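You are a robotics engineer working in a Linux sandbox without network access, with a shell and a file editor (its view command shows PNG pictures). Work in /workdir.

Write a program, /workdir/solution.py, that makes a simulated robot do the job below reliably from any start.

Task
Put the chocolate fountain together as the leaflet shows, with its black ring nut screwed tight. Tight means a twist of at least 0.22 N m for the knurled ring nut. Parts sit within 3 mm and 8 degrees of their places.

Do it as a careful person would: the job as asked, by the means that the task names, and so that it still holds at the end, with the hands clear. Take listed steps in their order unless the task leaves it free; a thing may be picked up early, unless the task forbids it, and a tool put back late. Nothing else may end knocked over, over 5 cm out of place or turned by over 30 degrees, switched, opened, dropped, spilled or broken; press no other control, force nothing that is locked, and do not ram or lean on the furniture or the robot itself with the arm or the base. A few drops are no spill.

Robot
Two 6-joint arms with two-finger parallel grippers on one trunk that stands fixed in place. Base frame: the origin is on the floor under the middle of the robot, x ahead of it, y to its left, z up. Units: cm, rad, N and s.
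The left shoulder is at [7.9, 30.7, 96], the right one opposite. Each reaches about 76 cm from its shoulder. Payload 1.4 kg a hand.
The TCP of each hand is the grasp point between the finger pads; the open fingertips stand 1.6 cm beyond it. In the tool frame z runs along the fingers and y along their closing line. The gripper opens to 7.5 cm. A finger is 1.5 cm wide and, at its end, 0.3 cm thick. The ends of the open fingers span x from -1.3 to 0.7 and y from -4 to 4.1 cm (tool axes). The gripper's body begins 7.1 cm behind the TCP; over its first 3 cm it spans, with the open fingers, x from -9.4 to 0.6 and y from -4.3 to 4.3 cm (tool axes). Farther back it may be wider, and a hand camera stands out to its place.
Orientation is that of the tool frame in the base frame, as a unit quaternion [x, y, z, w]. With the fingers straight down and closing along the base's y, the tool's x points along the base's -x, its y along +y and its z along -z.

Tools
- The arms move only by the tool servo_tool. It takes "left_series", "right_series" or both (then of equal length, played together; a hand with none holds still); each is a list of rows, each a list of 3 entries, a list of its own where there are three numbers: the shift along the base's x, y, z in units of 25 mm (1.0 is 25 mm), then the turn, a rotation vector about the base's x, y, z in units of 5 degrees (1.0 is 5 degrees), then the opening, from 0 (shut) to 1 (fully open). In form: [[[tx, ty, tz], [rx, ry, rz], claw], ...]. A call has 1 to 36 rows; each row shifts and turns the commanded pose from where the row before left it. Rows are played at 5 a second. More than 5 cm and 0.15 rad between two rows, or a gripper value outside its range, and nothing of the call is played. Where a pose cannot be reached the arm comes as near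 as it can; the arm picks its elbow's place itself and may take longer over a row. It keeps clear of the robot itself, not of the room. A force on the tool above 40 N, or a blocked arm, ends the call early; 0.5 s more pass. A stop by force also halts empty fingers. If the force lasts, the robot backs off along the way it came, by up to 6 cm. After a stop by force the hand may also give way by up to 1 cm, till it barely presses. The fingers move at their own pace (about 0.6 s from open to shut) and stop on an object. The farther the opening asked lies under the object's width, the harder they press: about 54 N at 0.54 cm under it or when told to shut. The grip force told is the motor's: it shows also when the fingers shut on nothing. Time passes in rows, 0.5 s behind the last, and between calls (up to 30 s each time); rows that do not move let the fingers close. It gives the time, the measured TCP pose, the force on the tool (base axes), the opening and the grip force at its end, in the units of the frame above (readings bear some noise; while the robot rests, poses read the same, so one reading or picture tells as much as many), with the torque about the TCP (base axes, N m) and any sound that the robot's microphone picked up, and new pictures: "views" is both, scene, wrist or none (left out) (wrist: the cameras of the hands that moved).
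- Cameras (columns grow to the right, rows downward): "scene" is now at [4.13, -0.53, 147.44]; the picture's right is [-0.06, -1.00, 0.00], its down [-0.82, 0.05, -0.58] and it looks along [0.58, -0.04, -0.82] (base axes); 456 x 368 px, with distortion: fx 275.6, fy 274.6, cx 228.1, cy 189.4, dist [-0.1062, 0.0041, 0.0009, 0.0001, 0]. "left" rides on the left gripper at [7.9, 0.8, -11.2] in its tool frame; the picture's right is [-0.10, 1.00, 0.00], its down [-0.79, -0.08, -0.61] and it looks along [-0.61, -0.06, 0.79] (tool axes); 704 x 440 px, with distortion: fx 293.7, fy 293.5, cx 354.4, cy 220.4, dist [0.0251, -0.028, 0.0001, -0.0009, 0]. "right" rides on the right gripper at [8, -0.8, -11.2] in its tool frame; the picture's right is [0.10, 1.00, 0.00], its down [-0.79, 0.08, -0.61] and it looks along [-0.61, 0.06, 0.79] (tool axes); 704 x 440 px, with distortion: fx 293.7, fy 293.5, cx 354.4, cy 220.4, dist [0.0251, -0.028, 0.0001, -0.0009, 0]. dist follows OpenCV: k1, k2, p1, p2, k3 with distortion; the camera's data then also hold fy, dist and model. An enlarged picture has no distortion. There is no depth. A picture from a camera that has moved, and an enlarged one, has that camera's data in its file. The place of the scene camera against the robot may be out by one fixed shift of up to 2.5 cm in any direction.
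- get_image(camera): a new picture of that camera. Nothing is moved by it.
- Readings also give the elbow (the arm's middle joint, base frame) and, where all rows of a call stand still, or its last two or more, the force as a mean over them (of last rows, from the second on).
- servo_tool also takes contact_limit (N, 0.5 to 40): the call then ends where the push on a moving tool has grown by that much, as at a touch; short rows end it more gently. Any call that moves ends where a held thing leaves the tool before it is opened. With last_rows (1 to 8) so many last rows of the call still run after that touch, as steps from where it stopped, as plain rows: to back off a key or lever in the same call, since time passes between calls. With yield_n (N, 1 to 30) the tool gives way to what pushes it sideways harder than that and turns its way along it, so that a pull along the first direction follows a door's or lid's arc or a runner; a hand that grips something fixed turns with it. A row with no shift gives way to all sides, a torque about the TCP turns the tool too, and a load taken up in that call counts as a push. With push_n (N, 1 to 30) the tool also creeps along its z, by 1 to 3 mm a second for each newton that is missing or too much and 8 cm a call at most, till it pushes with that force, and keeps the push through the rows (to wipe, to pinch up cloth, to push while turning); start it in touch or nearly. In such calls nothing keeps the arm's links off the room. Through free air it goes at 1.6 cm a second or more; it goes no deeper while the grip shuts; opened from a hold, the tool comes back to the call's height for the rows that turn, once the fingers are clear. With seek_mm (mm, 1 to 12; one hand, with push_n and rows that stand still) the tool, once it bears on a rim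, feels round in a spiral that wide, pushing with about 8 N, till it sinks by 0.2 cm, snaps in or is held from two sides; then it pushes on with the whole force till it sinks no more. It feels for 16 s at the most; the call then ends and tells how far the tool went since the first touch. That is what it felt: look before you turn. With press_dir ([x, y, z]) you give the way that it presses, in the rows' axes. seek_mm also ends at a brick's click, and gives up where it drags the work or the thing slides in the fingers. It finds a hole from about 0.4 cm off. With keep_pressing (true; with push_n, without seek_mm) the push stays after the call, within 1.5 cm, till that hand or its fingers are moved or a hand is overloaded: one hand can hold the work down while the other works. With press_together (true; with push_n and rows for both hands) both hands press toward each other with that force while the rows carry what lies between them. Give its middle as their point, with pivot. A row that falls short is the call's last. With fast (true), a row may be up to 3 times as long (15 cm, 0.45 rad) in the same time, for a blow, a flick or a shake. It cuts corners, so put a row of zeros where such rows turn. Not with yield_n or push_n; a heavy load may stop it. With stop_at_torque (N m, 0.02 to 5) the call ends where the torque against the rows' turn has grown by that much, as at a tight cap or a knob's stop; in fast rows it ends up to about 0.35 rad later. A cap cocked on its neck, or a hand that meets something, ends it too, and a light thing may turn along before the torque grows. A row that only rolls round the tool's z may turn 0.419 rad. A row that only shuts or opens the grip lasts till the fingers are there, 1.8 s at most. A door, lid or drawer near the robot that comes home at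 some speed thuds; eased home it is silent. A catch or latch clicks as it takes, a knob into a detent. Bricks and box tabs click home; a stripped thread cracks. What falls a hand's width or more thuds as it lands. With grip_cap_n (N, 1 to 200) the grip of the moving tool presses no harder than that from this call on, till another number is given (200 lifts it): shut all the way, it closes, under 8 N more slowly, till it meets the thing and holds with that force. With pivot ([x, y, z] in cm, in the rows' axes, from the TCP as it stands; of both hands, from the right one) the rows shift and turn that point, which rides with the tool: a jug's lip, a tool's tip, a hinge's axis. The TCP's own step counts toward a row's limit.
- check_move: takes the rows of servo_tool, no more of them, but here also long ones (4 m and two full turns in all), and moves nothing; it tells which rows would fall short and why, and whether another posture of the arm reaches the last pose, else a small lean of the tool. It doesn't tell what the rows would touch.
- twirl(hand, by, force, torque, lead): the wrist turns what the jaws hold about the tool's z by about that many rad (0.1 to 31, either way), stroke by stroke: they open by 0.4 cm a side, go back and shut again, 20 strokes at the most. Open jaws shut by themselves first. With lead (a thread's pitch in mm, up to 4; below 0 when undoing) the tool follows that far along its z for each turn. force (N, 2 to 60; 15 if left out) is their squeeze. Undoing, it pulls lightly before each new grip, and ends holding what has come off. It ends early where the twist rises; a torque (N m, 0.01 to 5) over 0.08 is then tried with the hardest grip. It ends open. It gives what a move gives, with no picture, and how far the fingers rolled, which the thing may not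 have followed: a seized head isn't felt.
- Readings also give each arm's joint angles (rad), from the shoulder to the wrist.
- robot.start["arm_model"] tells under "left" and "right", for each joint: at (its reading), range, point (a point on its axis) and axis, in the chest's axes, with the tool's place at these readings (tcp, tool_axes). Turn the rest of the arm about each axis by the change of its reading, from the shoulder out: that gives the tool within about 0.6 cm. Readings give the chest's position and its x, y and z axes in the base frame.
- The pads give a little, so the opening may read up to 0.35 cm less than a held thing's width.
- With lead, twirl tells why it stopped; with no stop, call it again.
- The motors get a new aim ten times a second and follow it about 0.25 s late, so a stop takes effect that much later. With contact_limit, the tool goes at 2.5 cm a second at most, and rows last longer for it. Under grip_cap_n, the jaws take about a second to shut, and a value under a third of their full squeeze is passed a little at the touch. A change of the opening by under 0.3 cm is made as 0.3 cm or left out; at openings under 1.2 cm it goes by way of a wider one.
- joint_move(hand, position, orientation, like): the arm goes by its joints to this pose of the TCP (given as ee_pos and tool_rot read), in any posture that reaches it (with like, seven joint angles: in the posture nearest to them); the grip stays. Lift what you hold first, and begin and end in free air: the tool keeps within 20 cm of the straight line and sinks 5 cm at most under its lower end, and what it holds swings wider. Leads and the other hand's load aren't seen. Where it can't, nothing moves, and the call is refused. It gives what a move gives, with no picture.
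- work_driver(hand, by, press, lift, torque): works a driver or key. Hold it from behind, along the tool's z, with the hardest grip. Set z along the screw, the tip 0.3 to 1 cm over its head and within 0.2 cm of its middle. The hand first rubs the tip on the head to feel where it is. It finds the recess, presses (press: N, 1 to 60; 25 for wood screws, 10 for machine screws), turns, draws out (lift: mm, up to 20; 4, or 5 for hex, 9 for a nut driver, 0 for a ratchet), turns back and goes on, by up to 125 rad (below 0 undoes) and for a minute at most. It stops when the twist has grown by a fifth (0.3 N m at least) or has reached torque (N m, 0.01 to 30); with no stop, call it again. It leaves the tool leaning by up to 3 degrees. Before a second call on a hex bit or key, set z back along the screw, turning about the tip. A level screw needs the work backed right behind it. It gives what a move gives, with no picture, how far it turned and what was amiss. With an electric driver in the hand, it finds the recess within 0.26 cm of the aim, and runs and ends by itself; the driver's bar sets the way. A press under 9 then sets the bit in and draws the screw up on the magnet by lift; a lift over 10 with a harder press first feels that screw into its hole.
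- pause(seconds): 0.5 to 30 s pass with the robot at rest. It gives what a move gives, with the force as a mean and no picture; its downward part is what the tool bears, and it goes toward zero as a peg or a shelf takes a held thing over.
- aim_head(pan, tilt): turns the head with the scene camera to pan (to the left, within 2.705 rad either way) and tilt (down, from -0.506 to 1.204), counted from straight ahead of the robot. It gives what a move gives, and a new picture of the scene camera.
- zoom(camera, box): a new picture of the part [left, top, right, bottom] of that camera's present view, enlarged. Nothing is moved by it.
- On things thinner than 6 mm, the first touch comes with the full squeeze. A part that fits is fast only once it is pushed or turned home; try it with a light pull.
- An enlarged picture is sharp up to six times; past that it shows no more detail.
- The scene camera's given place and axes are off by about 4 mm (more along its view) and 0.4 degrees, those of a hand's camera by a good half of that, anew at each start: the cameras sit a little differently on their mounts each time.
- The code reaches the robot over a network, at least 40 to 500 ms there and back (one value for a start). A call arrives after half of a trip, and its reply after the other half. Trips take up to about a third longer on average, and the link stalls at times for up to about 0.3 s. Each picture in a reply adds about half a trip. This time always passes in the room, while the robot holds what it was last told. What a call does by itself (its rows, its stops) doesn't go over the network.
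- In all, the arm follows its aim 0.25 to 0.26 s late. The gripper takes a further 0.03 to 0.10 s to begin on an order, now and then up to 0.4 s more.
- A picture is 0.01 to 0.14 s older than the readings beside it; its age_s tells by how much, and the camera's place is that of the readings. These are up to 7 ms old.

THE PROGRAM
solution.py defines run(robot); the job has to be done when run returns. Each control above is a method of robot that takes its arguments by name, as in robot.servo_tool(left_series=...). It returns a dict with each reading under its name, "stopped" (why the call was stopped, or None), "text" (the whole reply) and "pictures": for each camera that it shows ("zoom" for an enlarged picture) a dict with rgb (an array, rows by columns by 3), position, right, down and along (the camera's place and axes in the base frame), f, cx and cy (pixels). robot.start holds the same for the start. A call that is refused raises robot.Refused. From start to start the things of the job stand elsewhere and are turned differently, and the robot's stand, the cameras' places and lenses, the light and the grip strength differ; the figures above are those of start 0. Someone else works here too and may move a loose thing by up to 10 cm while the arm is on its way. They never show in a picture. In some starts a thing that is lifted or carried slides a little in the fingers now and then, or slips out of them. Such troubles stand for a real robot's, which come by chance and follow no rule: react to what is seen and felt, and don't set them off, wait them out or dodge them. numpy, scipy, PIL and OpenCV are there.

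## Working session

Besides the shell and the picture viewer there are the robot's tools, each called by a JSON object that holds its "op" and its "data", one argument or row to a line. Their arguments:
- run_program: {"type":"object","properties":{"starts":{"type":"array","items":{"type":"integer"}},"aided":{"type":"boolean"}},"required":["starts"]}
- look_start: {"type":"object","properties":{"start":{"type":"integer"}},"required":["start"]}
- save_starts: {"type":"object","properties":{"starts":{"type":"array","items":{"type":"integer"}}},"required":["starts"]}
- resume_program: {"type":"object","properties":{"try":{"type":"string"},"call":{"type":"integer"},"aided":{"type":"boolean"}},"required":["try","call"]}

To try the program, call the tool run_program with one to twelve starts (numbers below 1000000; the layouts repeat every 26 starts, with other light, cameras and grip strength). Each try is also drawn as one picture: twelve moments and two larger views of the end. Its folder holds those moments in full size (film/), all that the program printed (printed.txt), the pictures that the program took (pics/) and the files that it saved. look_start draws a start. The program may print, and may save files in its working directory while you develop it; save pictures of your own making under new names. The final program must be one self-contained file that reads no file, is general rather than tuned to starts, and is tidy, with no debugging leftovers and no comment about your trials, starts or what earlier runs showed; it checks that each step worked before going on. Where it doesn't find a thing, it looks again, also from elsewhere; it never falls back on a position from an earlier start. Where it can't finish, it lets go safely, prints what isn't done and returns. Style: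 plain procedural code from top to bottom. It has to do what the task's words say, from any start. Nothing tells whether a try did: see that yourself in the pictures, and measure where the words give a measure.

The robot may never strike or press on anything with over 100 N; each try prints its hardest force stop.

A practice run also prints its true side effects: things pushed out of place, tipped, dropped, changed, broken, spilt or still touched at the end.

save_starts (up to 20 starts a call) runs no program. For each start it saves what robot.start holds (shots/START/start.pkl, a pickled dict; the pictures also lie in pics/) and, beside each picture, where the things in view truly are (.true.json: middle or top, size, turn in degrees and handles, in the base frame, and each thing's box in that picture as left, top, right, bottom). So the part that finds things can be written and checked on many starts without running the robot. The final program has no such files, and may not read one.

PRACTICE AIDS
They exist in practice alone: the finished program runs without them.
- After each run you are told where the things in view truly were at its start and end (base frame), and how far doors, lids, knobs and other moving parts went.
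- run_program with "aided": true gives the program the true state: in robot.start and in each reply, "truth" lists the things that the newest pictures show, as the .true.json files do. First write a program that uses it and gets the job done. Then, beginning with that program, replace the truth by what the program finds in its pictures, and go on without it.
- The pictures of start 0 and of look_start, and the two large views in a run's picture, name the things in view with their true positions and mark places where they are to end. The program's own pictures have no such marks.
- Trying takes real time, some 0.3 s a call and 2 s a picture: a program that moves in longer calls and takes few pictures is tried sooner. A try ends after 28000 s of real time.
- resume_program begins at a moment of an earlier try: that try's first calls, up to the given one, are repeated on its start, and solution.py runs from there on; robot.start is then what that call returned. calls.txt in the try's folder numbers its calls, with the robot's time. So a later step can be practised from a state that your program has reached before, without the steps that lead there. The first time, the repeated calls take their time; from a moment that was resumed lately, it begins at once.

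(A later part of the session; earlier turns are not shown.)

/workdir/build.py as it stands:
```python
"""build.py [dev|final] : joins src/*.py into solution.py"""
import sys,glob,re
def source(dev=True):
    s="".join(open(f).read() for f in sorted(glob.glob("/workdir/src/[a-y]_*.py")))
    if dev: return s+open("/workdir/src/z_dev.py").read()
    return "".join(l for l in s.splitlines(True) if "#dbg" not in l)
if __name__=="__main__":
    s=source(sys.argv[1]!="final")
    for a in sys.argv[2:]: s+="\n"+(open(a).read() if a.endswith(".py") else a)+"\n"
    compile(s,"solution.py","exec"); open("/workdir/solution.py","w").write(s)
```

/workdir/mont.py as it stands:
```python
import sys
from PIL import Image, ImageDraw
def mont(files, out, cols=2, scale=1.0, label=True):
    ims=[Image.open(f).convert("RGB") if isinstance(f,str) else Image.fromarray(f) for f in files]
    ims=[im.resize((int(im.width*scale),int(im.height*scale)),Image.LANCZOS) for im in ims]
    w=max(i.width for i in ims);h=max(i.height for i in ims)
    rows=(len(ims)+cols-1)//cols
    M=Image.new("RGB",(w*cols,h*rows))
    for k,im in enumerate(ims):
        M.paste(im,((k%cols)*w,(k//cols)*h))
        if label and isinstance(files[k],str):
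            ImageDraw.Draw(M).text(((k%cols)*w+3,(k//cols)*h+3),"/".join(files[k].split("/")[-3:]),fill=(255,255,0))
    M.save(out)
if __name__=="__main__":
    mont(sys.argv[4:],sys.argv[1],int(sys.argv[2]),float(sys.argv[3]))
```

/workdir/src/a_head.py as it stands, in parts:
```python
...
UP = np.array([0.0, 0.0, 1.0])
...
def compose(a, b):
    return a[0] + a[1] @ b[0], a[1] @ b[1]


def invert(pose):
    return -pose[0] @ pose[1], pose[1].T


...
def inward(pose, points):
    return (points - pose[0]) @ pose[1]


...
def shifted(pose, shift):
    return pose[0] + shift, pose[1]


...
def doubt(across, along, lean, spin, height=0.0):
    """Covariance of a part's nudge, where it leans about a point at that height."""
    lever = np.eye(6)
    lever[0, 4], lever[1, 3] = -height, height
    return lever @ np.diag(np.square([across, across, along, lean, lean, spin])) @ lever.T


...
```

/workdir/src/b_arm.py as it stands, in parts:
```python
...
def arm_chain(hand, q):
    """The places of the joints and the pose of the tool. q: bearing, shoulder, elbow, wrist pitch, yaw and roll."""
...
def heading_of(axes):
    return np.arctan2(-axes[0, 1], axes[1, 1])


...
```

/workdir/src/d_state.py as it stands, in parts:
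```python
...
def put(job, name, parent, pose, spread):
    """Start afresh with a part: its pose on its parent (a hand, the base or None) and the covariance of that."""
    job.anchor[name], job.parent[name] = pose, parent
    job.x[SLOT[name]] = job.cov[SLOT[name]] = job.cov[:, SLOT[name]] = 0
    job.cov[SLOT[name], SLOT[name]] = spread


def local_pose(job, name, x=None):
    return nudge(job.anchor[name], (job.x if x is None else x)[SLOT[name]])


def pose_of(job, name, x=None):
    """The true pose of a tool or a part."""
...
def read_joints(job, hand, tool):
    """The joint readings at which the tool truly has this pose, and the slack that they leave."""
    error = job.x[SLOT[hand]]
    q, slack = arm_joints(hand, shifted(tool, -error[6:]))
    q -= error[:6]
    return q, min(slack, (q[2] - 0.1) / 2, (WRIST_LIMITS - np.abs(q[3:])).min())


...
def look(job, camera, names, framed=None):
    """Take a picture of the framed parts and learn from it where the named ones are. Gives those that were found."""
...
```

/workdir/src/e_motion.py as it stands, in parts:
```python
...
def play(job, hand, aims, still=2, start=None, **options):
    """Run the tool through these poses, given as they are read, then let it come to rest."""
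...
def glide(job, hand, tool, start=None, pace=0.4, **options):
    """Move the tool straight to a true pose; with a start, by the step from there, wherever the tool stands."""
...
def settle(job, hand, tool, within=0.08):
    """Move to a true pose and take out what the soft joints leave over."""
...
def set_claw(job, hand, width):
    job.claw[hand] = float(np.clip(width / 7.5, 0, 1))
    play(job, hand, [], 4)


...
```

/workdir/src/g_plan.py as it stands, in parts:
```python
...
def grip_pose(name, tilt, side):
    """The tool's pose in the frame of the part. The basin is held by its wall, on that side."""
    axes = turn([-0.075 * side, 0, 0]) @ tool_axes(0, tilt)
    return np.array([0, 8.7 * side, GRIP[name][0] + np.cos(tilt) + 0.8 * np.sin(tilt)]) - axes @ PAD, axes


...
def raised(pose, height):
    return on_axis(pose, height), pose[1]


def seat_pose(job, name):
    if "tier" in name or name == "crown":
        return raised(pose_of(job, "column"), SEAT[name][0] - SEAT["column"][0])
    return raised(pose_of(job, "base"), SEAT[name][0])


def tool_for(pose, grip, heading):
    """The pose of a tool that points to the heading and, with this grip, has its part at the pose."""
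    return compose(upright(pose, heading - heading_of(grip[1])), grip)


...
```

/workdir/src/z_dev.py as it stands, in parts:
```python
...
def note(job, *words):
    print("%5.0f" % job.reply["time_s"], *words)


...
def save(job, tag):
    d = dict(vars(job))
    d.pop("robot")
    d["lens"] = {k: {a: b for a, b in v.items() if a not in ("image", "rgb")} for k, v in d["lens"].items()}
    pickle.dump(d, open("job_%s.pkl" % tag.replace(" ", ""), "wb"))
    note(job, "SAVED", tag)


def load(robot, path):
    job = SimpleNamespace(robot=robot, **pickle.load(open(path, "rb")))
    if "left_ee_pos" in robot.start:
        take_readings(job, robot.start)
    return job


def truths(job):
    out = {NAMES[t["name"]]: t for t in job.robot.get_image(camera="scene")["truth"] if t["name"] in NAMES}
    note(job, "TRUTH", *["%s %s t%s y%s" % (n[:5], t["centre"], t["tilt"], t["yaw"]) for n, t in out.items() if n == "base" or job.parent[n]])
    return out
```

```bash
cd /workdir; grep -n "" runs/009_start0/calls.txt | tail -4 | cut -c1-80; head -22 runs/009_start0/printed.txt; cat > e3.py <<'EOF'
def swivel(job, hand, pose, grip, a, b, sink=0.0, **options):
    count = int(np.ceil(abs(b - a) / 0.12))
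    aims = [arm_chain(hand, read_joints(job, hand, tool_for(raised(pose, -sink * s), grip, a + s * (b - a)))[0])[1] for s in np.linspace(0, 1, count + 1)]
    return play(job, hand, aims[1:], start=aims[0], **options)

def run(robot):
    job = load(robot, "/workdir/runs/009_start0/job_nut.pkl")
    hand = "left"
    grip = invert(local_pose(job, "nut"))
    h = heading_of(pose_of(job, hand)[1])
    def rep(tag):
        note(job, tag, "h %.2f" % heading_of(pose_of(job, hand)[1]), np.round(inward(seat_pose(job, "nut"), pose_of(job, "nut")[0]), 2), job.reply[hand + "_mean force"], job.reply[hand + "_torque"], job.width[hand])
    glide(job, hand, shifted(pose_of(job, hand), -0.4 * UP))
    for stroke in range(9):
        pose = raised(seat_pose(job, "nut"), inward(seat_pose(job, "nut"), pose_of(job, "nut")[0])[2])
        ok = True
        for b in np.linspace(h, -2.0, 3)[1:]:
            ok = swivel(job, hand, pose, grip, h, b, 0.04, stop_at_torque=0.25)
            h = b
            rep("turn")
            if not ok:
                break
        t = truths(job)
        if not ok:
            break
        h = heading_of(pose_of(job, hand)[1])
        pose = raised(seat_pose(job, "nut"), inward(seat_pose(job, "nut"), pose_of(job, "nut")[0])[2])
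        if stroke == 0:
            glide(job, hand, shifted(pose_of(job, hand), 0.4 * UP))
        set_claw(job, hand, 7.2)
        swivel(job, hand, pose, grip, h, 0.6)
        h = 0.6
        settle(job, hand, tool_for(pose, grip, h), 0.12)
        set_claw(job, hand, 0)
        rep("regrip")
    save(job, "tight")
EOF
python build.py dev e3.py
```

```text
102:102 140.0 s servo_tool
103:103 140.1 s zoom
104:104 140.9 s zoom
105:105 141.4 s get_image
   92 look 1 s: nut s0.43 n184 odd0.8 d0.26 0.3deg 
   92 take nut left [[0.45 0.   1.85 1.4 ]] -0.5
   92 travel left height 89 short -0.3 ends 3.8 5.1
   95 look 2 l: nut s0.51 n307 odd3.3 d0.96 0.5deg 
   99 look 3 l: nut s0.53 n383 odd1.1 d0.10 0.1deg 
  106 grip 5.61 53.0
  108 look 4 l: nut s0.57 n343 odd1.0 d0.19 0.1deg 
  108 in hand [ 0.01  0.16 -0.03] [-0.1  0.2 -0. ]
  108 travel left height 93 short 0.0 ends 1.7 3.1
  114 look 5 s: nut s0.57 n79 odd1.5 d0.34 0.8deg 
           basin s0.51 n277 odd1.1 d0.08 0.1deg 
           base s0.44 n95 odd0.4 d0.02 0.0deg 
  114 look 6 l: nut s0.63 n237 odd0.6 d0.04 0.2deg 
           basin s0.63 n265 odd2.2 d0.19 0.5deg 
           base s0.56 n93 odd1.1 d0.04 0.1deg 
  114 in hand [-0.04  0.03  0.03] [ 0.1 -0.1 -0. ]
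  114 off [0.56 0.19 5.31]
  120 look 7 s: nut s0.53 n70 odd0.7 d0.03 0.1deg 
           basin s0.51 n255 odd0.6 d0.05 0.1deg 
           base s0.40 n40 odd0.6 d0.01 0.0deg 
  120 look 8 l: nut s0.56 n225 odd0.7 d0.04 0.1deg 
           basin s0.59 n333 odd1.0 d0.04 0.1deg 
```

{"op": "resume_program", "data": {
  "try": "009_start0",
  "call": 102,
  "aided": true
}}

```text
start 0: the program ran to its end; ended at 295 s after 70 calls; force stops 0; side effects: wj ring is still touched; picture: runs/010_start0/film.png
truly, at the start (base frame, cm): fountain base middle [45.9, -1.3, 78.3], turned -111.0 degrees; fountain basin middle [59.4, 28.8, 76.7], turned -88.0 degrees; fountain auger middle [57.4, -37.9, 82.8], turned -86.0 degrees; fountain column middle [77.2, -35.1, 82.1], turned -124.0 degrees; large fountain tier middle [63.4, -21.5, 77.1], turned -3.0 degrees; medium fountain tier middle [44.2, -26.1, 77.1], turned 12.0 degrees; small fountain tier middle [40.4, -41.6, 76.8], turned 161.0 degrees; fountain crown middle [44.8, 37.3, 76.6], turned 21.0 degrees; knurled ring nut middle [40.1, 20.8, 75.8], turned 113.0 degrees; green peg board middle [55.4, -30.5, 75.3], turned -86.0 degrees; green draining board middle [54.6, 28.7, 74.5], turned -88.0 degrees
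truly, at the end (base frame, cm): fountain base middle [45.9, -1.3, 78.3], turned -111.0 degrees; fountain basin middle [46.2, -1.5, 81.9], turned -111.0 degrees; fountain auger middle [57.4, -37.9, 82.8], turned -86.0 degrees; fountain column middle [77.2, -35.1, 82.1], turned -124.0 degrees; large fountain tier middle [63.4, -21.5, 77.1], turned -3.0 degrees; medium fountain tier middle [44.2, -26.1, 77.1], turned 12.0 degrees; small fountain tier middle [40.4, -41.6, 76.8], turned 161.0 degrees; fountain crown middle [44.8, 37.3, 76.6], turned 21.0 degrees; knurled ring nut middle [46.1, -1.4, 81.7], turned -75.0 degrees; green peg board middle [55.4, -30.5, 75.3], turned -86.0 degrees; green draining board middle [54.6, 28.7, 74.5], turned -88.0 degrees; leaflet middle [88.8, -6.6, 87.3], turned -102.0 degrees; small cake tier middle [49.1, 25.0, 46.9], turned -90.0 degrees
64
  183 turn h -1.98 [-0.14 -0.01  0.42] [-1.89, 1.7, 0.03] [0.06, 0.36, 0.04] 5.64
  183 TRUTH base [45.9, -1.3, 78.3] t0 y-111.0 basin [46.2, -1.4, 81.9] t0 y-117.0 nut [46.1, -1.4, 82.0] t0 y90.0
  193 regrip h 0.60 [ 0.05 -0.15  0.46] [1.06, -1.02, 0.83] [-0.02, 0.07, 0.01] 5.67
  196 turn h -0.68 [-0.04 -0.09  0.36] [3.13, -1.99, 0.5] [-0.15, 0.33, 0.04] 5.67
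  200 turn h -1.97 [-0.12  0.04  0.32] [-2.73, 1.1, 0.25] [0.17, 0.53, 0.04] 5.64
  200 TRUTH base [45.8, -1.2, 78.3] t0 y-111.0 basin [46.2, -1.4, 81.9] t0 y-117.0 nut [46.1, -1.3, 82.0] t0 y-58.0
  211 regrip h 0.60 [ 0.06 -0.18  0.25] [0.2, 0.22, 0.42] [-0.06, 0.1, 0.01] 5.67
  214 turn h -0.68 [-0.   -0.14  0.15] [2.15, -0.97, 0.88] [-0.17, 0.34, 0.07] 5.67
  217 turn h -1.98 [-0.13  0.06  0.14] [-3.11, 1.89, -0.12] [0.12, 0.52, 0.01] 5.67
  217 TRUTH base [45.8, -1.2, 78.3] t0 y-111.0 basin [46.2, -1.3, 81.9] t0 y-117.0 nut [46.1, -1.3, 82.0] t0 y154.0
  227 regrip h 0.60 [ 0.13 -0.11  0.24] [1.07, -0.55, 0.83] [-0.13, -0.03, -0.02] 5.67
  230 turn h -0.69 [ 0.04 -0.18  0.16] [-0.14, 0.71, 0.1] [-0.07, 0.28, 0.06] 5.67
  234 turn h -1.97 [-0.16 -0.06  0.15] [0.38, -0.6, 0.55] [0.23, 0.51, 0.02] 5.67
  234 TRUTH base [45.8, -1.2, 78.3] t0 y-111.0 basin [46.1, -1.3, 81.9] t0 y-117.0 nut [46.1, -1.3, 81.9] t0 y8.0
  244 regrip h 0.60 [ 0.07 -0.14  0.16] [-2.14, 2.53, 0.18] [-0.27, -0.3, -0.07] 5.67
  247 turn h -0.68 [-0.06 -0.14  0.06] [2.48, -1.12, 0.4] [-0.1, 0.27, 0.08] 5.67
  250 turn h -1.97 [-0.17 -0.05  0.04] [-2.23, 1.69, 0.17] [0.04, 0.53, 0.06] 5.67
  250 TRUTH base [45.9, -1.2, 78.3] t0 y-111.0 basin [46.1, -1.3, 81.9] t0 y-117.0 nut [46.1, -1.4, 81.8] t0 y-139.0
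  260 regrip h 0.60 [ 0.13 -0.1   0.02] [-0.86, 1.37, 0.2] [-0.05, 0.02, 0.0] 5.67
  263 turn h -0.68 [ 0.05 -0.15 -0.08] [0.29, 0.15, 1.52] [-0.13, -0.02, 0.08] 5.67
  266 turn h -1.98 [-0.15 -0.11 -0.1 ] [-0.46, 0.96, 0.54] [-0.06, 0.17, 0.03] 5.67
  266 TRUTH base [45.9, -1.3, 78.3] t0 y-111.0 basin [46.2, -1.4, 81.9] t0 y-116.0 nut [46.1, -1.4, 81.8] t0 y72.0
  276 regrip h 0.60 [ 0.12 -0.13 -0.05] [0.24, 0.4, 0.77] [0.03, 0.06, -0.01] 5.67
  280 turn h -0.68 [ 0.04 -0.21 -0.13] [-0.42, 0.54, 0.16] [-0.07, 0.16, 0.09] 5.67
  283 turn h -1.98 [-0.2  -0.1  -0.17] [-2.15, 1.34, 0.02] [0.13, 0.53, 0.02] 5.64
  283 TRUTH base [45.8, -1.2, 78.3] t0 y-111.0 basin [46.2, -1.4, 81.9] t0 y-115.0 nut [46.1, -1.3, 81.7] t0 y-76.0
  295 regrip h 0.60 [ 0.12 -0.14 -0.1 ] [-0.58, 1.62, 0.92] [0.48, 0.42, 0.03] 5.61
  295 SAVED tight
```

```bash
cd /workdir; tail -1 runs/010_start0/calls.txt; head -9 runs/010_start0/printed.txt; cat > e4.py <<'EOF'
def swivel(job, hand, pose, grip, a, b, sink=0.0, **options):
    count = int(np.ceil(abs(b - a) / 0.12))
    aims = [arm_chain(hand, read_joints(job, hand, tool_for(raised(pose, -sink * s), grip, a + s * (b - a)))[0])[1] for s in np.linspace(0, 1, count + 1)]
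    return play(job, hand, aims[1:], start=aims[0], **options)

def run(robot):
    job = load(robot, "/workdir/runs/010_start0/job_tight.pkl")
    hand = "left"
    grip = invert(local_pose(job, "nut"))
    def rep(tag):
        note(job, tag, "h %.3f" % heading_of(pose_of(job, hand)[1]), np.round(inward(seat_pose(job, "nut"), pose_of(job, "nut")[0]), 2), job.reply[hand + "_mean force"], job.reply[hand + "_torque"], job.width[hand])
    h = 0.6
    for stroke in range(7):
        pose = raised(seat_pose(job, "nut"), inward(seat_pose(job, "nut"), pose_of(job, "nut")[0])[2])
        ok = swivel(job, hand, pose, grip, h, -2.0, 0.0, stop_at_torque=0.25)
        rep("turn")
        t = truths(job)
        if not ok:
            break
        h = heading_of(pose_of(job, hand)[1])
        set_claw(job, hand, 7.2)
        swivel(job, hand, pose, grip, h, 0.6)
        h = 0.6
        settle(job, hand, tool_for(pose, grip, h), 0.12)
        set_claw(job, hand, 0)
    save(job, "tight")
    print(job.reply["text"])
    h = heading_of(pose_of(job, hand)[1])
    for k in range(8):
        swivel(job, hand, pose, grip, h, h - 0.05)
        h -= 0.05
        rep("more %.3f" % h)
        if k % 2: truths(job)
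EOF
python build.py dev e4.py
```

```text
172 294.6 s servo_tool
  143 turn h -1.33 [-0.06  0.13  0.74] [-3.26, 2.04, -0.28] [0.02, 0.13, 0.02] 5.61
  146 turn h -1.99 [-0.04  0.13  0.75] [-4.94, 2.58, -0.28] [-0.04, -0.02, 0.07] 5.61
  146 TRUTH base [45.9, -1.3, 78.3] t0 y-111.0 basin [46.2, -1.4, 81.9] t0 y-117.0 nut [46.1, -1.4, 82.1] t0 y27.0
  160 regrip h 0.60 [ 0.12 -0.14  0.8 ] [1.21, -0.71, 0.15] [-0.15, -0.08, -0.04] 5.64
  164 turn h -0.69 [ 0.03 -0.18  0.71] [1.35, -0.31, 0.08] [-0.17, 0.27, 0.08] 5.64
  167 turn h -2.00 [-0.08  0.07  0.66] [-6.6, 3.98, -0.18] [-0.27, -0.41, 0.04] 5.61
  167 TRUTH base [45.9, -1.3, 78.3] t0 y-111.0 basin [46.2, -1.4, 81.9] t0 y-117.0 nut [46.2, -1.4, 82.1] t0 y-122.0
  177 regrip h 0.61 [ 0.11 -0.11  0.53] [0.95, -0.89, 0.8] [0.04, 0.04, 0.02] 5.64
  180 turn h -0.68 [-0.04 -0.17  0.45] [2.54, -1.32, 0.49] [-0.13, 0.4, 0.05] 5.64
```

{"op": "resume_program", "data": {
  "try": "010_start0",
  "call": 172,
  "aided": true
}}

```text
start 0: the program crashed; ended at 300 s after 1 calls; force stops 0; side effects: wj basin is still touched; wj ring is still touched; picture: runs/011_start0/film.png
truly, at the start (base frame, cm): fountain base middle [45.9, -1.3, 78.3], turned -111.0 degrees; fountain basin middle [59.4, 28.8, 76.7], turned -88.0 degrees; fountain auger middle [57.4, -37.9, 82.8], turned -86.0 degrees; fountain column middle [77.2, -35.1, 82.1], turned -124.0 degrees; large fountain tier middle [63.4, -21.5, 77.1], turned -3.0 degrees; medium fountain tier middle [44.2, -26.1, 77.1], turned 12.0 degrees; small fountain tier middle [40.4, -41.6, 76.8], turned 161.0 degrees; fountain crown middle [44.8, 37.3, 76.6], turned 21.0 degrees; knurled ring nut middle [40.1, 20.8, 75.8], turned 113.0 degrees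; green peg board middle [55.4, -30.5, 75.3], turned -86.0 degrees; green draining board middle [54.6, 28.7, 74.5], turned -88.0 degrees
truly, at the end (base frame, cm): fountain base middle [45.9, -1.3, 78.3], turned -112.0 degrees; fountain basin middle [46.1, -1.3, 81.9], turned -112.0 degrees; fountain auger middle [57.4, -37.9, 82.8], turned -86.0 degrees; fountain column middle [77.2, -35.1, 82.1], turned -124.0 degrees; large fountain tier middle [63.4, -21.5, 77.1], turned -3.0 degrees; medium fountain tier middle [44.2, -26.1, 77.1], turned 12.0 degrees; small fountain tier middle [40.4, -41.6, 76.8], turned 161.0 degrees; knurled ring nut middle [46.2, -1.4, 81.7], turned 166.0 degrees; green peg board middle [55.4, -30.5, 75.3], turned -86.0 degrees; green draining board middle [54.6, 28.7, 74.5], turned -88.0 degrees; leaflet middle [88.8, -6.6, 87.3], turned -102.0 degrees; small cake tier middle [49.1, 25.0, 46.9], turned -90.0 degrees
  300    move l 24 [-0.28 -0.21 -0.07] [-12.8  -0.8 -26.6] [2.2, -1.9, -0.2] stopped in row 19 (left hand): the torque grew by the amount asked; the commanded pose is now the measured one
  300    TEXT stopped in row 19 (left hand): the torque grew by the amount asked; the commanded pose is now the measured one
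Traceback (most recent call last):
  File "solution.py", line 988, in run
    rep("turn")
    ~~~^^^^^^^^
  File "solution.py", line 983, in rep
    note(job, tag, "h %.3f" % heading_of(pose_of(job, hand)[1]), np.round(inward(seat_pose(job, "nut"), pose_of(job, "nut")[0]), 2), job.reply[hand + "_mean force"], job.reply[hand + "_torque"], job.width[hand])
                                                                                                                                     ~~~~~~~~~^^^^^^^^^^^^^^^^^^^^^^
KeyError: 'left_mean force'
```

```bash
cd /workdir; grep -v "^left_\|^right_\|^chest\|^head" runs/011_start0/printed.txt | cut -c1-170 | head -24
```

```text
  300    move l 24 [-0.28 -0.21 -0.07] [-12.8  -0.8 -26.6] [2.2, -1.9, -0.2] stopped in row 19 (left hand): the torque grew by the amount asked; the commanded pose is now
  300    TEXT stopped in row 19 (left hand): the torque grew by the amount asked; the commanded pose is now the measured one
Traceback (most recent call last):
  File "solution.py", line 988, in run
    rep("turn")
    ~~~^^^^^^^^
  File "solution.py", line 983, in rep
    note(job, tag, "h %.3f" % heading_of(pose_of(job, hand)[1]), np.round(inward(seat_pose(job, "nut"), pose_of(job, "nut")[0]), 2), job.reply[hand + "_mean force"], job.
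                                                                                                                                     ~~~~~~~~~^^^^^^^^^^^^^^^^^^^^^^
KeyError: 'left_mean force'
```

```bash
cd /workdir; tail -1 runs/011_start0/calls.txt; python - <<'EOF'
s=open("src/z_dev.py").read()
s+='''

def swivel(job, hand, pose, grip, a, b, sink=0.0, **options):
    count = int(np.ceil(abs(b - a) / 0.12))
    aims = [arm_chain(hand, read_joints(job, hand, tool_for(raised(pose, -sink * s), grip, a + s * (b - a)))[0])[1] for s in np.linspace(0, 1, count + 1)]
    return play(job, hand, aims[1:], start=aims[0], **options)


def rep(job, hand, tag, name="nut"):
    note(job, tag, "h %.3f" % heading_of(pose_of(job, hand)[1]), np.round(inward(seat_pose(job, name), pose_of(job, name)[0]), 2), job.reply.get(hand + "_mean force", job.reply[hand + "_contact_force"]), job.reply[hand + "_torque"], job.width[hand])
'''
open("src/z_dev.py","w").write(s)
EOF
cat > e4.py <<'EOF'
def run(robot):
    job = load(robot, "/workdir/runs/010_start0/job_tight.pkl")
    hand = "left"
    rep(job, hand, "stop")
    pose = compose(invert(pose_of(job, "base")), pose_of(job, "nut"))
    set_claw(job, hand, 7.2)
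    put(job, "nut", "base", (6.9 * UP, np.eye(3)), doubt(0.04, 0.2, 0.015, 0.5))
    glide(job, hand, shifted(pose_of(job, hand), UP))
    look(job, hand, ["nut", "base", "basin"], ["nut"])
    look(job, "scene", ["nut", "base", "basin"], ["nut"])
    print(local_pose(job, "nut")[0], local_pose(job, "basin")[0])
    grip = grip_pose("nut", 0.45, 0)
    grip = shifted(grip, 0.25 * UP)
    h = heading_of(pose_of(job, hand)[1])
    pose = pose_of(job, "nut")
    swivel(job, hand, raised(pose, 1), grip, h, 0.6)
    for stroke in range(5):
        settle(job, hand, tool_for(pose, grip, 0.6), 0.12)
        set_claw(job, hand, 0)
        put(job, "nut", hand, compose(invert(pose_of(job, hand)), pose), doubt(0.1, 0.1, 0.02, 0.5))
        ok = swivel(job, hand, pose, grip, 0.6, -2.0, 0.0, stop_at_torque=0.25)
        rep(job, hand, "turn")
        t = truths(job)
        if not ok:
            break
        set_claw(job, hand, 7.2)
        swivel(job, hand, pose, grip, -2.0, 0.6)
        pose = raised(pose, -0.08)
    save(job, "tight")
    h = heading_of(pose_of(job, hand)[1])
    for k in range(8):
        swivel(job, hand, pose, grip, h, h - 0.04)
        h -= 0.04
        rep(job, hand, "more %.3f" % h)
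        if k % 2: truths(job)
EOF
python build.py dev e4.py
```

```text
173 299.9 s servo_tool
```

{"op": "resume_program", "data": {
  "try": "011_start0",
  "call": 173,
  "aided": true
}}

```text
start 0: the program ran to its end; ended at 416 s after 56 calls; force stops 0; side effects: none; picture: runs/012_start0/film.png
truly, at the start (base frame, cm): fountain base middle [45.9, -1.3, 78.3], turned -111.0 degrees; fountain basin middle [59.4, 28.8, 76.7], turned -88.0 degrees; fountain auger middle [57.4, -37.9, 82.8], turned -86.0 degrees; fountain column middle [77.2, -35.1, 82.1], turned -124.0 degrees; large fountain tier middle [63.4, -21.5, 77.1], turned -3.0 degrees; medium fountain tier middle [44.2, -26.1, 77.1], turned 12.0 degrees; small fountain tier middle [40.4, -41.6, 76.8], turned 161.0 degrees; fountain crown middle [44.8, 37.3, 76.6], turned 21.0 degrees; knurled ring nut middle [40.1, 20.8, 75.8], turned 113.0 degrees; green peg board middle [55.4, -30.5, 75.3], turned -86.0 degrees; green draining board middle [54.6, 28.7, 74.5], turned -88.0 degrees
truly, at the end (base frame, cm): fountain base middle [45.9, -1.3, 78.3], turned -112.0 degrees; fountain basin middle [46.1, -1.4, 81.9], turned -112.0 degrees; fountain auger middle [57.4, -37.9, 82.8], turned -86.0 degrees; fountain column middle [77.2, -35.1, 82.1], turned -124.0 degrees; large fountain tier middle [63.4, -21.5, 77.1], turned -3.0 degrees; medium fountain tier middle [44.2, -26.1, 77.1], turned 12.0 degrees; small fountain tier middle [40.4, -41.6, 76.8], turned 161.0 degrees; fountain crown middle [44.8, 37.3, 76.6], turned 21.0 degrees; knurled ring nut middle [46.1, -1.4, 81.4], turned 147.0 degrees; green peg board middle [55.4, -30.5, 75.3], turned -86.0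 degrees; green draining board middle [54.6, 28.7, 74.5], turned -88.0 degrees; leaflet middle [88.8, -6.6, 87.3], turned -102.0 degrees; small cake tier middle [49.1, 25.0, 46.9], turned -90.0 degrees
0.11 0.2deg 
           basin s0.62 n84 odd1.1 d0.03 0.2deg 
  303 look 2 s: nut s0.06 n24 odd0.0 d0.03 0.0deg REJECTED
           base s0.33 n27 odd0.3 d0.00 0.0deg 
           basin s0.61 n304 odd5.3 d0.09 0.3deg 
[4.96883799e-03 3.06788009e-02 6.91367659e+00] [ 6.63899335e-02 -4.92499675e-03  6.18886786e+00]
  330 turn h -1.986 [ 0.32 -0.06  0.21] [-2.74, 0.77, -0.4] [0.12, 0.4, 0.05] 5.58
  330 TRUTH base [45.9, -1.3, 78.3] t0 y-112.0 basin [46.1, -1.3, 81.9] t0 y-112.0 nut [46.1, -1.4, 81.6] t0 y18.0
  345 turn h -1.974 [ 0.19 -0.22  0.17] [-0.72, 0.21, 0.32] [0.12, 0.49, 0.06] 5.55
  345 TRUTH base [45.8, -1.3, 78.4] t1 y-112.0 basin [46.0, -1.3, 82.0] t1 y-112.0 nut [46.1, -1.4, 81.6] t1 y-129.0
  360 turn h -1.977 [ 0.24 -0.13  0.09] [-3.16, 1.8, 0.06] [0.17, 0.52, 0.04] 5.52
  360 TRUTH base [45.8, -1.3, 78.4] t1 y-112.0 basin [46.0, -1.3, 82.0] t1 y-112.0 nut [46.1, -1.4, 81.6] t1 y83.0
  379 turn h -1.985 [ 0.24 -0.02 -0.01] [-0.09, -0.04, 0.03] [0.27, 0.39, 0.09] 5.58
  379 TRUTH base [45.8, -1.3, 78.3] t1 y-112.0 basin [46.0, -1.3, 81.9] t1 y-112.0 nut [46.1, -1.4, 81.5] t1 y-65.0
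  398 turn h -1.983 [ 0.25 -0.04 -0.13] [-2.5, 1.11, 0.06] [0.24, 0.41, 0.04] 5.61
  398 TRUTH base [45.8, -1.3, 78.3] t0 y-112.0 basin [46.0, -1.3, 81.9] t0 y-112.0 nut [46.1, -1.4, 81.4] t0 y147.0
  406 SAVED tight
  407 more 0.553 h 0.560 [-0.11  0.05 -0.04] [2.56, -2.54, -0.42] [0.02, -0.02, 0.03] 7.2
  408 more 0.513 h 0.517 [-0.03 -0.03  0.01] [0.92, -0.71, -0.18] [0.01, -0.03, 0.03] 7.2
  408 TRUTH base [45.9, -1.3, 78.3] t0 y-112.0 basin [46.1, -1.4, 81.9] t0 y-112.0 nut [46.1, -1.4, 81.4] t0 y147.0
  409 more 0.473 h 0.475 [-0.1   0.01 -0.01] [2.78, -2.67, 0.02] [0.04, -0.01, 0.02] 7.2
  410 more 0.433 h 0.437 [-0.11  0.07  0.  ] [0.23, -0.33, -0.1] [0.02, -0.02, 0.0] 7.2
  410 TRUTH base [45.9, -1.3, 78.3] t0 y-112.0 basin [46.1, -1.4, 81.9] t0 y-112.0 nut [46.1, -1.4, 81.4] t0 y147.0
  412 more 0.393 h 0.397 [-0.12 -0.03 -0.07] [3.56, -3.97, 0.18] [0.04, 0.04, 0.0] 7.2
  413 more 0.353 h 0.359 [-0.18  0.05 -0.07] [-0.57, 0.5, -0.38] [0.01, -0.01, 0.0] 7.2
  413 TRUTH base [45.9, -1.3, 78.3] t0 y-112.0 basin [46.1, -1.4, 81.9] t0 y-112.0 nut [46.1, -1.4, 81.4] t0 y147.0
  414 more 0.313 h 0.315 [-0.19 -0.07 -0.13] [0.86, -1.08, 0.06] [0.02, -0.02, 0.01] 7.2
  416 more 0.273 h 0.274 [-0.14 -0.07 -0.09] [2.29, -2.35, -0.11] [0.0, 0.0, 0.03] 7.2
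  416 TRUTH base [45.9, -1.3, 78.3] t0 y-112.0 basin [46.1, -1.4, 81.9] t0 y-112.0 nut [46.1, -1.4, 81.4] t0 y147.0
```

```bash
cd /workdir; cut -c1-150 runs/012_start0/printed.txt | head -12; python mont.py tmp/a.png 2 1 runs/012_start0/dbg/00{1,2}.jpg
```

```text
  300 stop h -1.484 [-0.09 -0.25 -0.2 ] [1.3, -0.8, 0.0] [0.09, -0.09, -0.08] 5.61
  303 look 1 l: nut s0.50 n340 odd0.7 d0.14 0.4deg 
           base s0.54 n143 odd1.5 d0.11 0.2deg 
           basin s0.62 n84 odd1.1 d0.03 0.2deg 
  303 look 2 s: nut s0.06 n24 odd0.0 d0.03 0.0deg REJECTED
           base s0.33 n27 odd0.3 d0.00 0.0deg 
           basin s0.61 n304 odd5.3 d0.09 0.3deg 
[4.96883799e-03 3.06788009e-02 6.91367659e+00] [ 6.63899335e-02 -4.92499675e-03  6.18886786e+00]
  330 turn h -1.986 [ 0.32 -0.06  0.21] [-2.74, 0.77, -0.4] [0.12, 0.4, 0.05] 5.58
  330 TRUTH base [45.9, -1.3, 78.3] t0 y-112.0 basin [46.1, -1.3, 81.9] t0 y-112.0 nut [46.1, -1.4, 81.6] t0 y18.0
  345 turn h -1.974 [ 0.19 -0.22  0.17] [-0.72, 0.21, 0.32] [0.12, 0.49, 0.06] 5.55
  345 TRUTH base [45.8, -1.3, 78.4] t1 y-112.0 basin [46.0, -1.3, 82.0] t1 y-112.0 nut [46.1, -1.4, 81.6] t1 y-129.0
```

View /workdir/tmp/a.png

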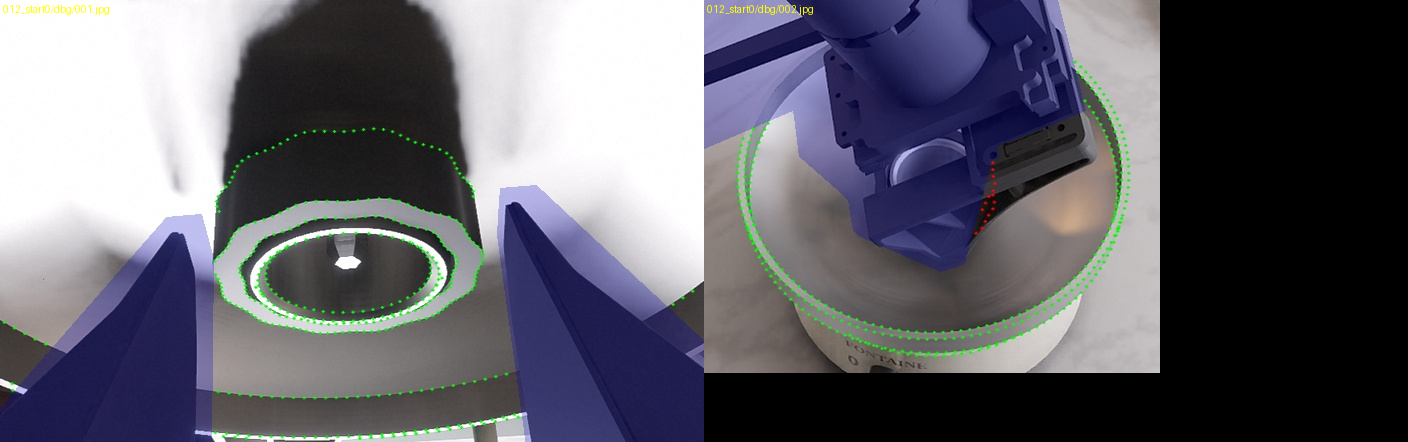

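```bash
cd /workdir; tail -16 runs/012_start0/calls.txt | head -6; cat > e4.py <<'EOF'
def run(robot):
    job = load(robot, "/workdir/runs/012_start0/job_tight.pkl")
    hand = "left"
    put(job, "nut", "base", (6.62 * UP, np.eye(3)), doubt(0.04, 0.1, 0.01, 0.5))
    look(job, hand, ["nut", "base", "basin"], ["nut"])
    print(local_pose(job, "nut")[0], local_pose(job, "basin")[0])
    grip = grip_pose("nut", 0.45, 0)
    grip = shifted(grip, 0.25 * UP)
    pose = raised(pose_of(job, "base"), 6.6)
    for stroke in range(3):
        settle(job, hand, tool_for(pose, grip, 0.6), 0.12)
        set_claw(job, hand, 0)
        put(job, "nut", hand, compose(invert(pose_of(job, hand)), pose), doubt(0.1, 0.1, 0.02, 0.5))
        ok = swivel(job, hand, pose, grip, 0.6, -2.0, 0.0, stop_at_torque=0.25)
        rep(job, hand, "turn")
        t = truths(job)
        if not ok:
            break
        set_claw(job, hand, 7.2)
        swivel(job, hand, pose, grip, -2.0, 0.6)
    save(job, "tight")
    h = heading_of(pose_of(job, hand)[1])
    for k in range(10):
        swivel(job, hand, pose, grip, h, h - 0.04)
        h -= 0.04
        rep(job, hand, "more %.3f" % h)
        if k % 2: truths(job)
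EOF
python build.py dev e4.py
```

```text
214 398.3 s servo_tool
215 398.4 s get_image
216 400.1 s servo_tool
217 405.5 s servo_tool
218 406.7 s servo_tool
219 407.9 s servo_tool
```

{"op": "resume_program", "data": {
  "try": "012_start0",
  "call": 217,
  "aided": true
}}

```text
start 0: the program ran to its end; ended at 431 s after 23 calls; force stops 0; side effects: wj ring is still touched; picture: runs/013_start0/film.png
truly, at the start (base frame, cm): fountain base middle [45.9, -1.3, 78.3], turned -111.0 degrees; fountain basin middle [59.4, 28.8, 76.7], turned -88.0 degrees; fountain auger middle [57.4, -37.9, 82.8], turned -86.0 degrees; fountain column middle [77.2, -35.1, 82.1], turned -124.0 degrees; large fountain tier middle [63.4, -21.5, 77.1], turned -3.0 degrees; medium fountain tier middle [44.2, -26.1, 77.1], turned 12.0 degrees; small fountain tier middle [40.4, -41.6, 76.8], turned 161.0 degrees; fountain crown middle [44.8, 37.3, 76.6], turned 21.0 degrees; knurled ring nut middle [40.1, 20.8, 75.8], turned 113.0 degrees; green peg board middle [55.4, -30.5, 75.3], turned -86.0 degrees; green draining board middle [54.6, 28.7, 74.5], turned -88.0 degrees
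truly, at the end (base frame, cm): fountain base middle [45.7, -0.5, 78.3], turned -127.0 degrees; fountain basin middle [45.9, -0.6, 81.9], turned -128.0 degrees; fountain auger middle [57.4, -37.9, 82.8], turned -86.0 degrees; fountain column middle [77.2, -35.1, 82.1], turned -124.0 degrees; large fountain tier middle [63.4, -21.5, 77.1], turned -3.0 degrees; medium fountain tier middle [44.2, -26.1, 77.1], turned 12.0 degrees; small fountain tier middle [40.4, -41.6, 76.8], turned 161.0 degrees; fountain crown middle [44.8, 37.3, 76.6], turned 21.0 degrees; knurled ring nut middle [45.9, -0.7, 81.4], turned 76.0 degrees; green draining board middle [54.6, 28.7, 74.5], turned -88.0 degrees; green peg board middle [55.4, -30.5, 75.3], turned -86.0 degrees; leaflet middle [88.8, -6.6, 87.3], turned -102.0 degrees; small cake tier middle [49.1, 25.0, 46.9], turned -90.0 degrees
  406 look 1 l: nut s0.38 n109 odd3.2 d1.37 2.7deg 
           base s0.35 n159 odd3.3 d0.12 0.7deg 
           basin s0.23 n41 odd0.0 d0.02 0.3deg REJECTED
[-0.04866129  0.09017807  6.57731231] [ 6.47593549e-02 -4.81715930e-03  6.19021466e+00]
  418    move l 24 [-0.29 -1.09  0.42] [-42.1  -5.3 -86.6] [-2.1, 2.9, -2.0] stopped in row 10 (left hand): the torque grew by the amount asked; the commanded pose is now the measured one
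  418    TEXT stopped in row 10 (left hand): the torque grew by the amount asked; the commanded pose is now the measured one
  418 turn h -0.329 [ 0.11 -0.72 -0.02] [-2.1, 2.9, -2.0] [-0.11, -0.03, -0.45] 5.58
  418 TRUTH base [45.8, -1.2, 78.3] t0 y-110.0 basin [46.1, -1.2, 81.9] t0 y-110.0 nut [46.1, -1.3, 81.4] t0 y94.0
  418 SAVED tight
  420 more -0.369 h -0.331 [ 0.11 -0.72 -0.04] [-0.45, -0.39, -0.45] [0.01, -0.02, 0.1] 5.58
  421 more -0.409 h -0.339 [ 0.11 -0.71 -0.04] [-1.52, -1.16, 1.76] [0.2, -0.09, 0.48] 5.58
  421 TRUTH base [45.8, -1.1, 78.3] t0 y-111.0 basin [46.1, -1.2, 81.9] t0 y-111.0 nut [46.1, -1.2, 81.4] t0 y93.0
  422 more -0.449 h -0.370 [ 0.07 -0.66 -0.03] [-1.56, -1.49, 1.51] [0.19, -0.08, 0.5] 5.58
  423 more -0.489 h -0.409 [-0.   -0.61 -0.02] [-1.95, 0.03, -0.42] [0.19, -0.05, 0.5] 5.58
  423 TRUTH base [45.8, -1.0, 78.3] t0 y-114.0 basin [46.0, -1.0, 81.9] t0 y-115.0 nut [46.0, -1.1, 81.4] t0 y89.0
  425 more -0.529 h -0.449 [-0.04 -0.6  -0.01] [0.57, -2.4, 1.33] [0.16, 0.01, 0.54] 5.58
  426 more -0.569 h -0.476 [-0.03 -0.56 -0.05] [-1.68, -1.07, 2.81] [0.07, 0.02, 0.61] 5.58
  426 TRUTH base [45.7, -0.9, 78.3] t0 y-118.0 basin [46.0, -0.9, 81.9] t0 y-118.0 nut [46.0, -1.0, 81.4] t0 y86.0
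  427 more -0.609 h -0.528 [-0.08 -0.53 -0.05] [-1.6, -0.21, 0.73] [0.17, -0.08, 0.56] 5.58
  428 more -0.649 h -0.566 [-0.12 -0.49 -0.02] [-1.25, -0.96, 1.18] [0.25, -0.07, 0.55] 5.58
  428 TRUTH base [45.7, -0.7, 78.3] t0 y-123.0 basin [45.9, -0.8, 81.9] t0 y-123.0 nut [46.0, -0.8, 81.4] t0 y81.0
  430 more -0.689 h -0.610 [-0.16 -0.47 -0.02] [0.76, -2.07, 0.91] [0.23, 0.01, 0.52] 5.58
  431 more -0.729 h -0.648 [-0.21 -0.4  -0.02] [-0.7, -0.72, 0.71] [0.16, -0.14, 0.54] 5.58
  431 TRUTH base [45.7, -0.5, 78.3] t0 y-127.0 basin [45.9, -0.6, 81.9] t0 y-128.0 nut [45.9, -0.7, 81.4] t0 y76.0
```

```bash
cd /workdir; python mont.py tmp/a.png 2 1 runs/013_start0/dbg/001.jpg $(ls runs/013_start0/pics/*zoom.png | tail -1); ls runs/013_start0/pics | head; tail -23 runs/013_start0/calls.txt | head -12
```

```text
264_zoom.json
264_zoom.png
272_scene.json
272_scene.png
275_scene.json
275_scene.png
278_scene.json
278_scene.png
281_scene.json
281_scene.png
218 405.6 s zoom
219 410.4 s servo_tool
220 411.6 s servo_tool
221 412.8 s servo_tool
222 414.0 s servo_tool
223 415.8 s servo_tool
224 418.3 s servo_tool
225 418.4 s get_image
226 419.6 s servo_tool
227 420.9 s servo_tool
228 420.9 s get_image
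229 422.2 s servo_tool
```

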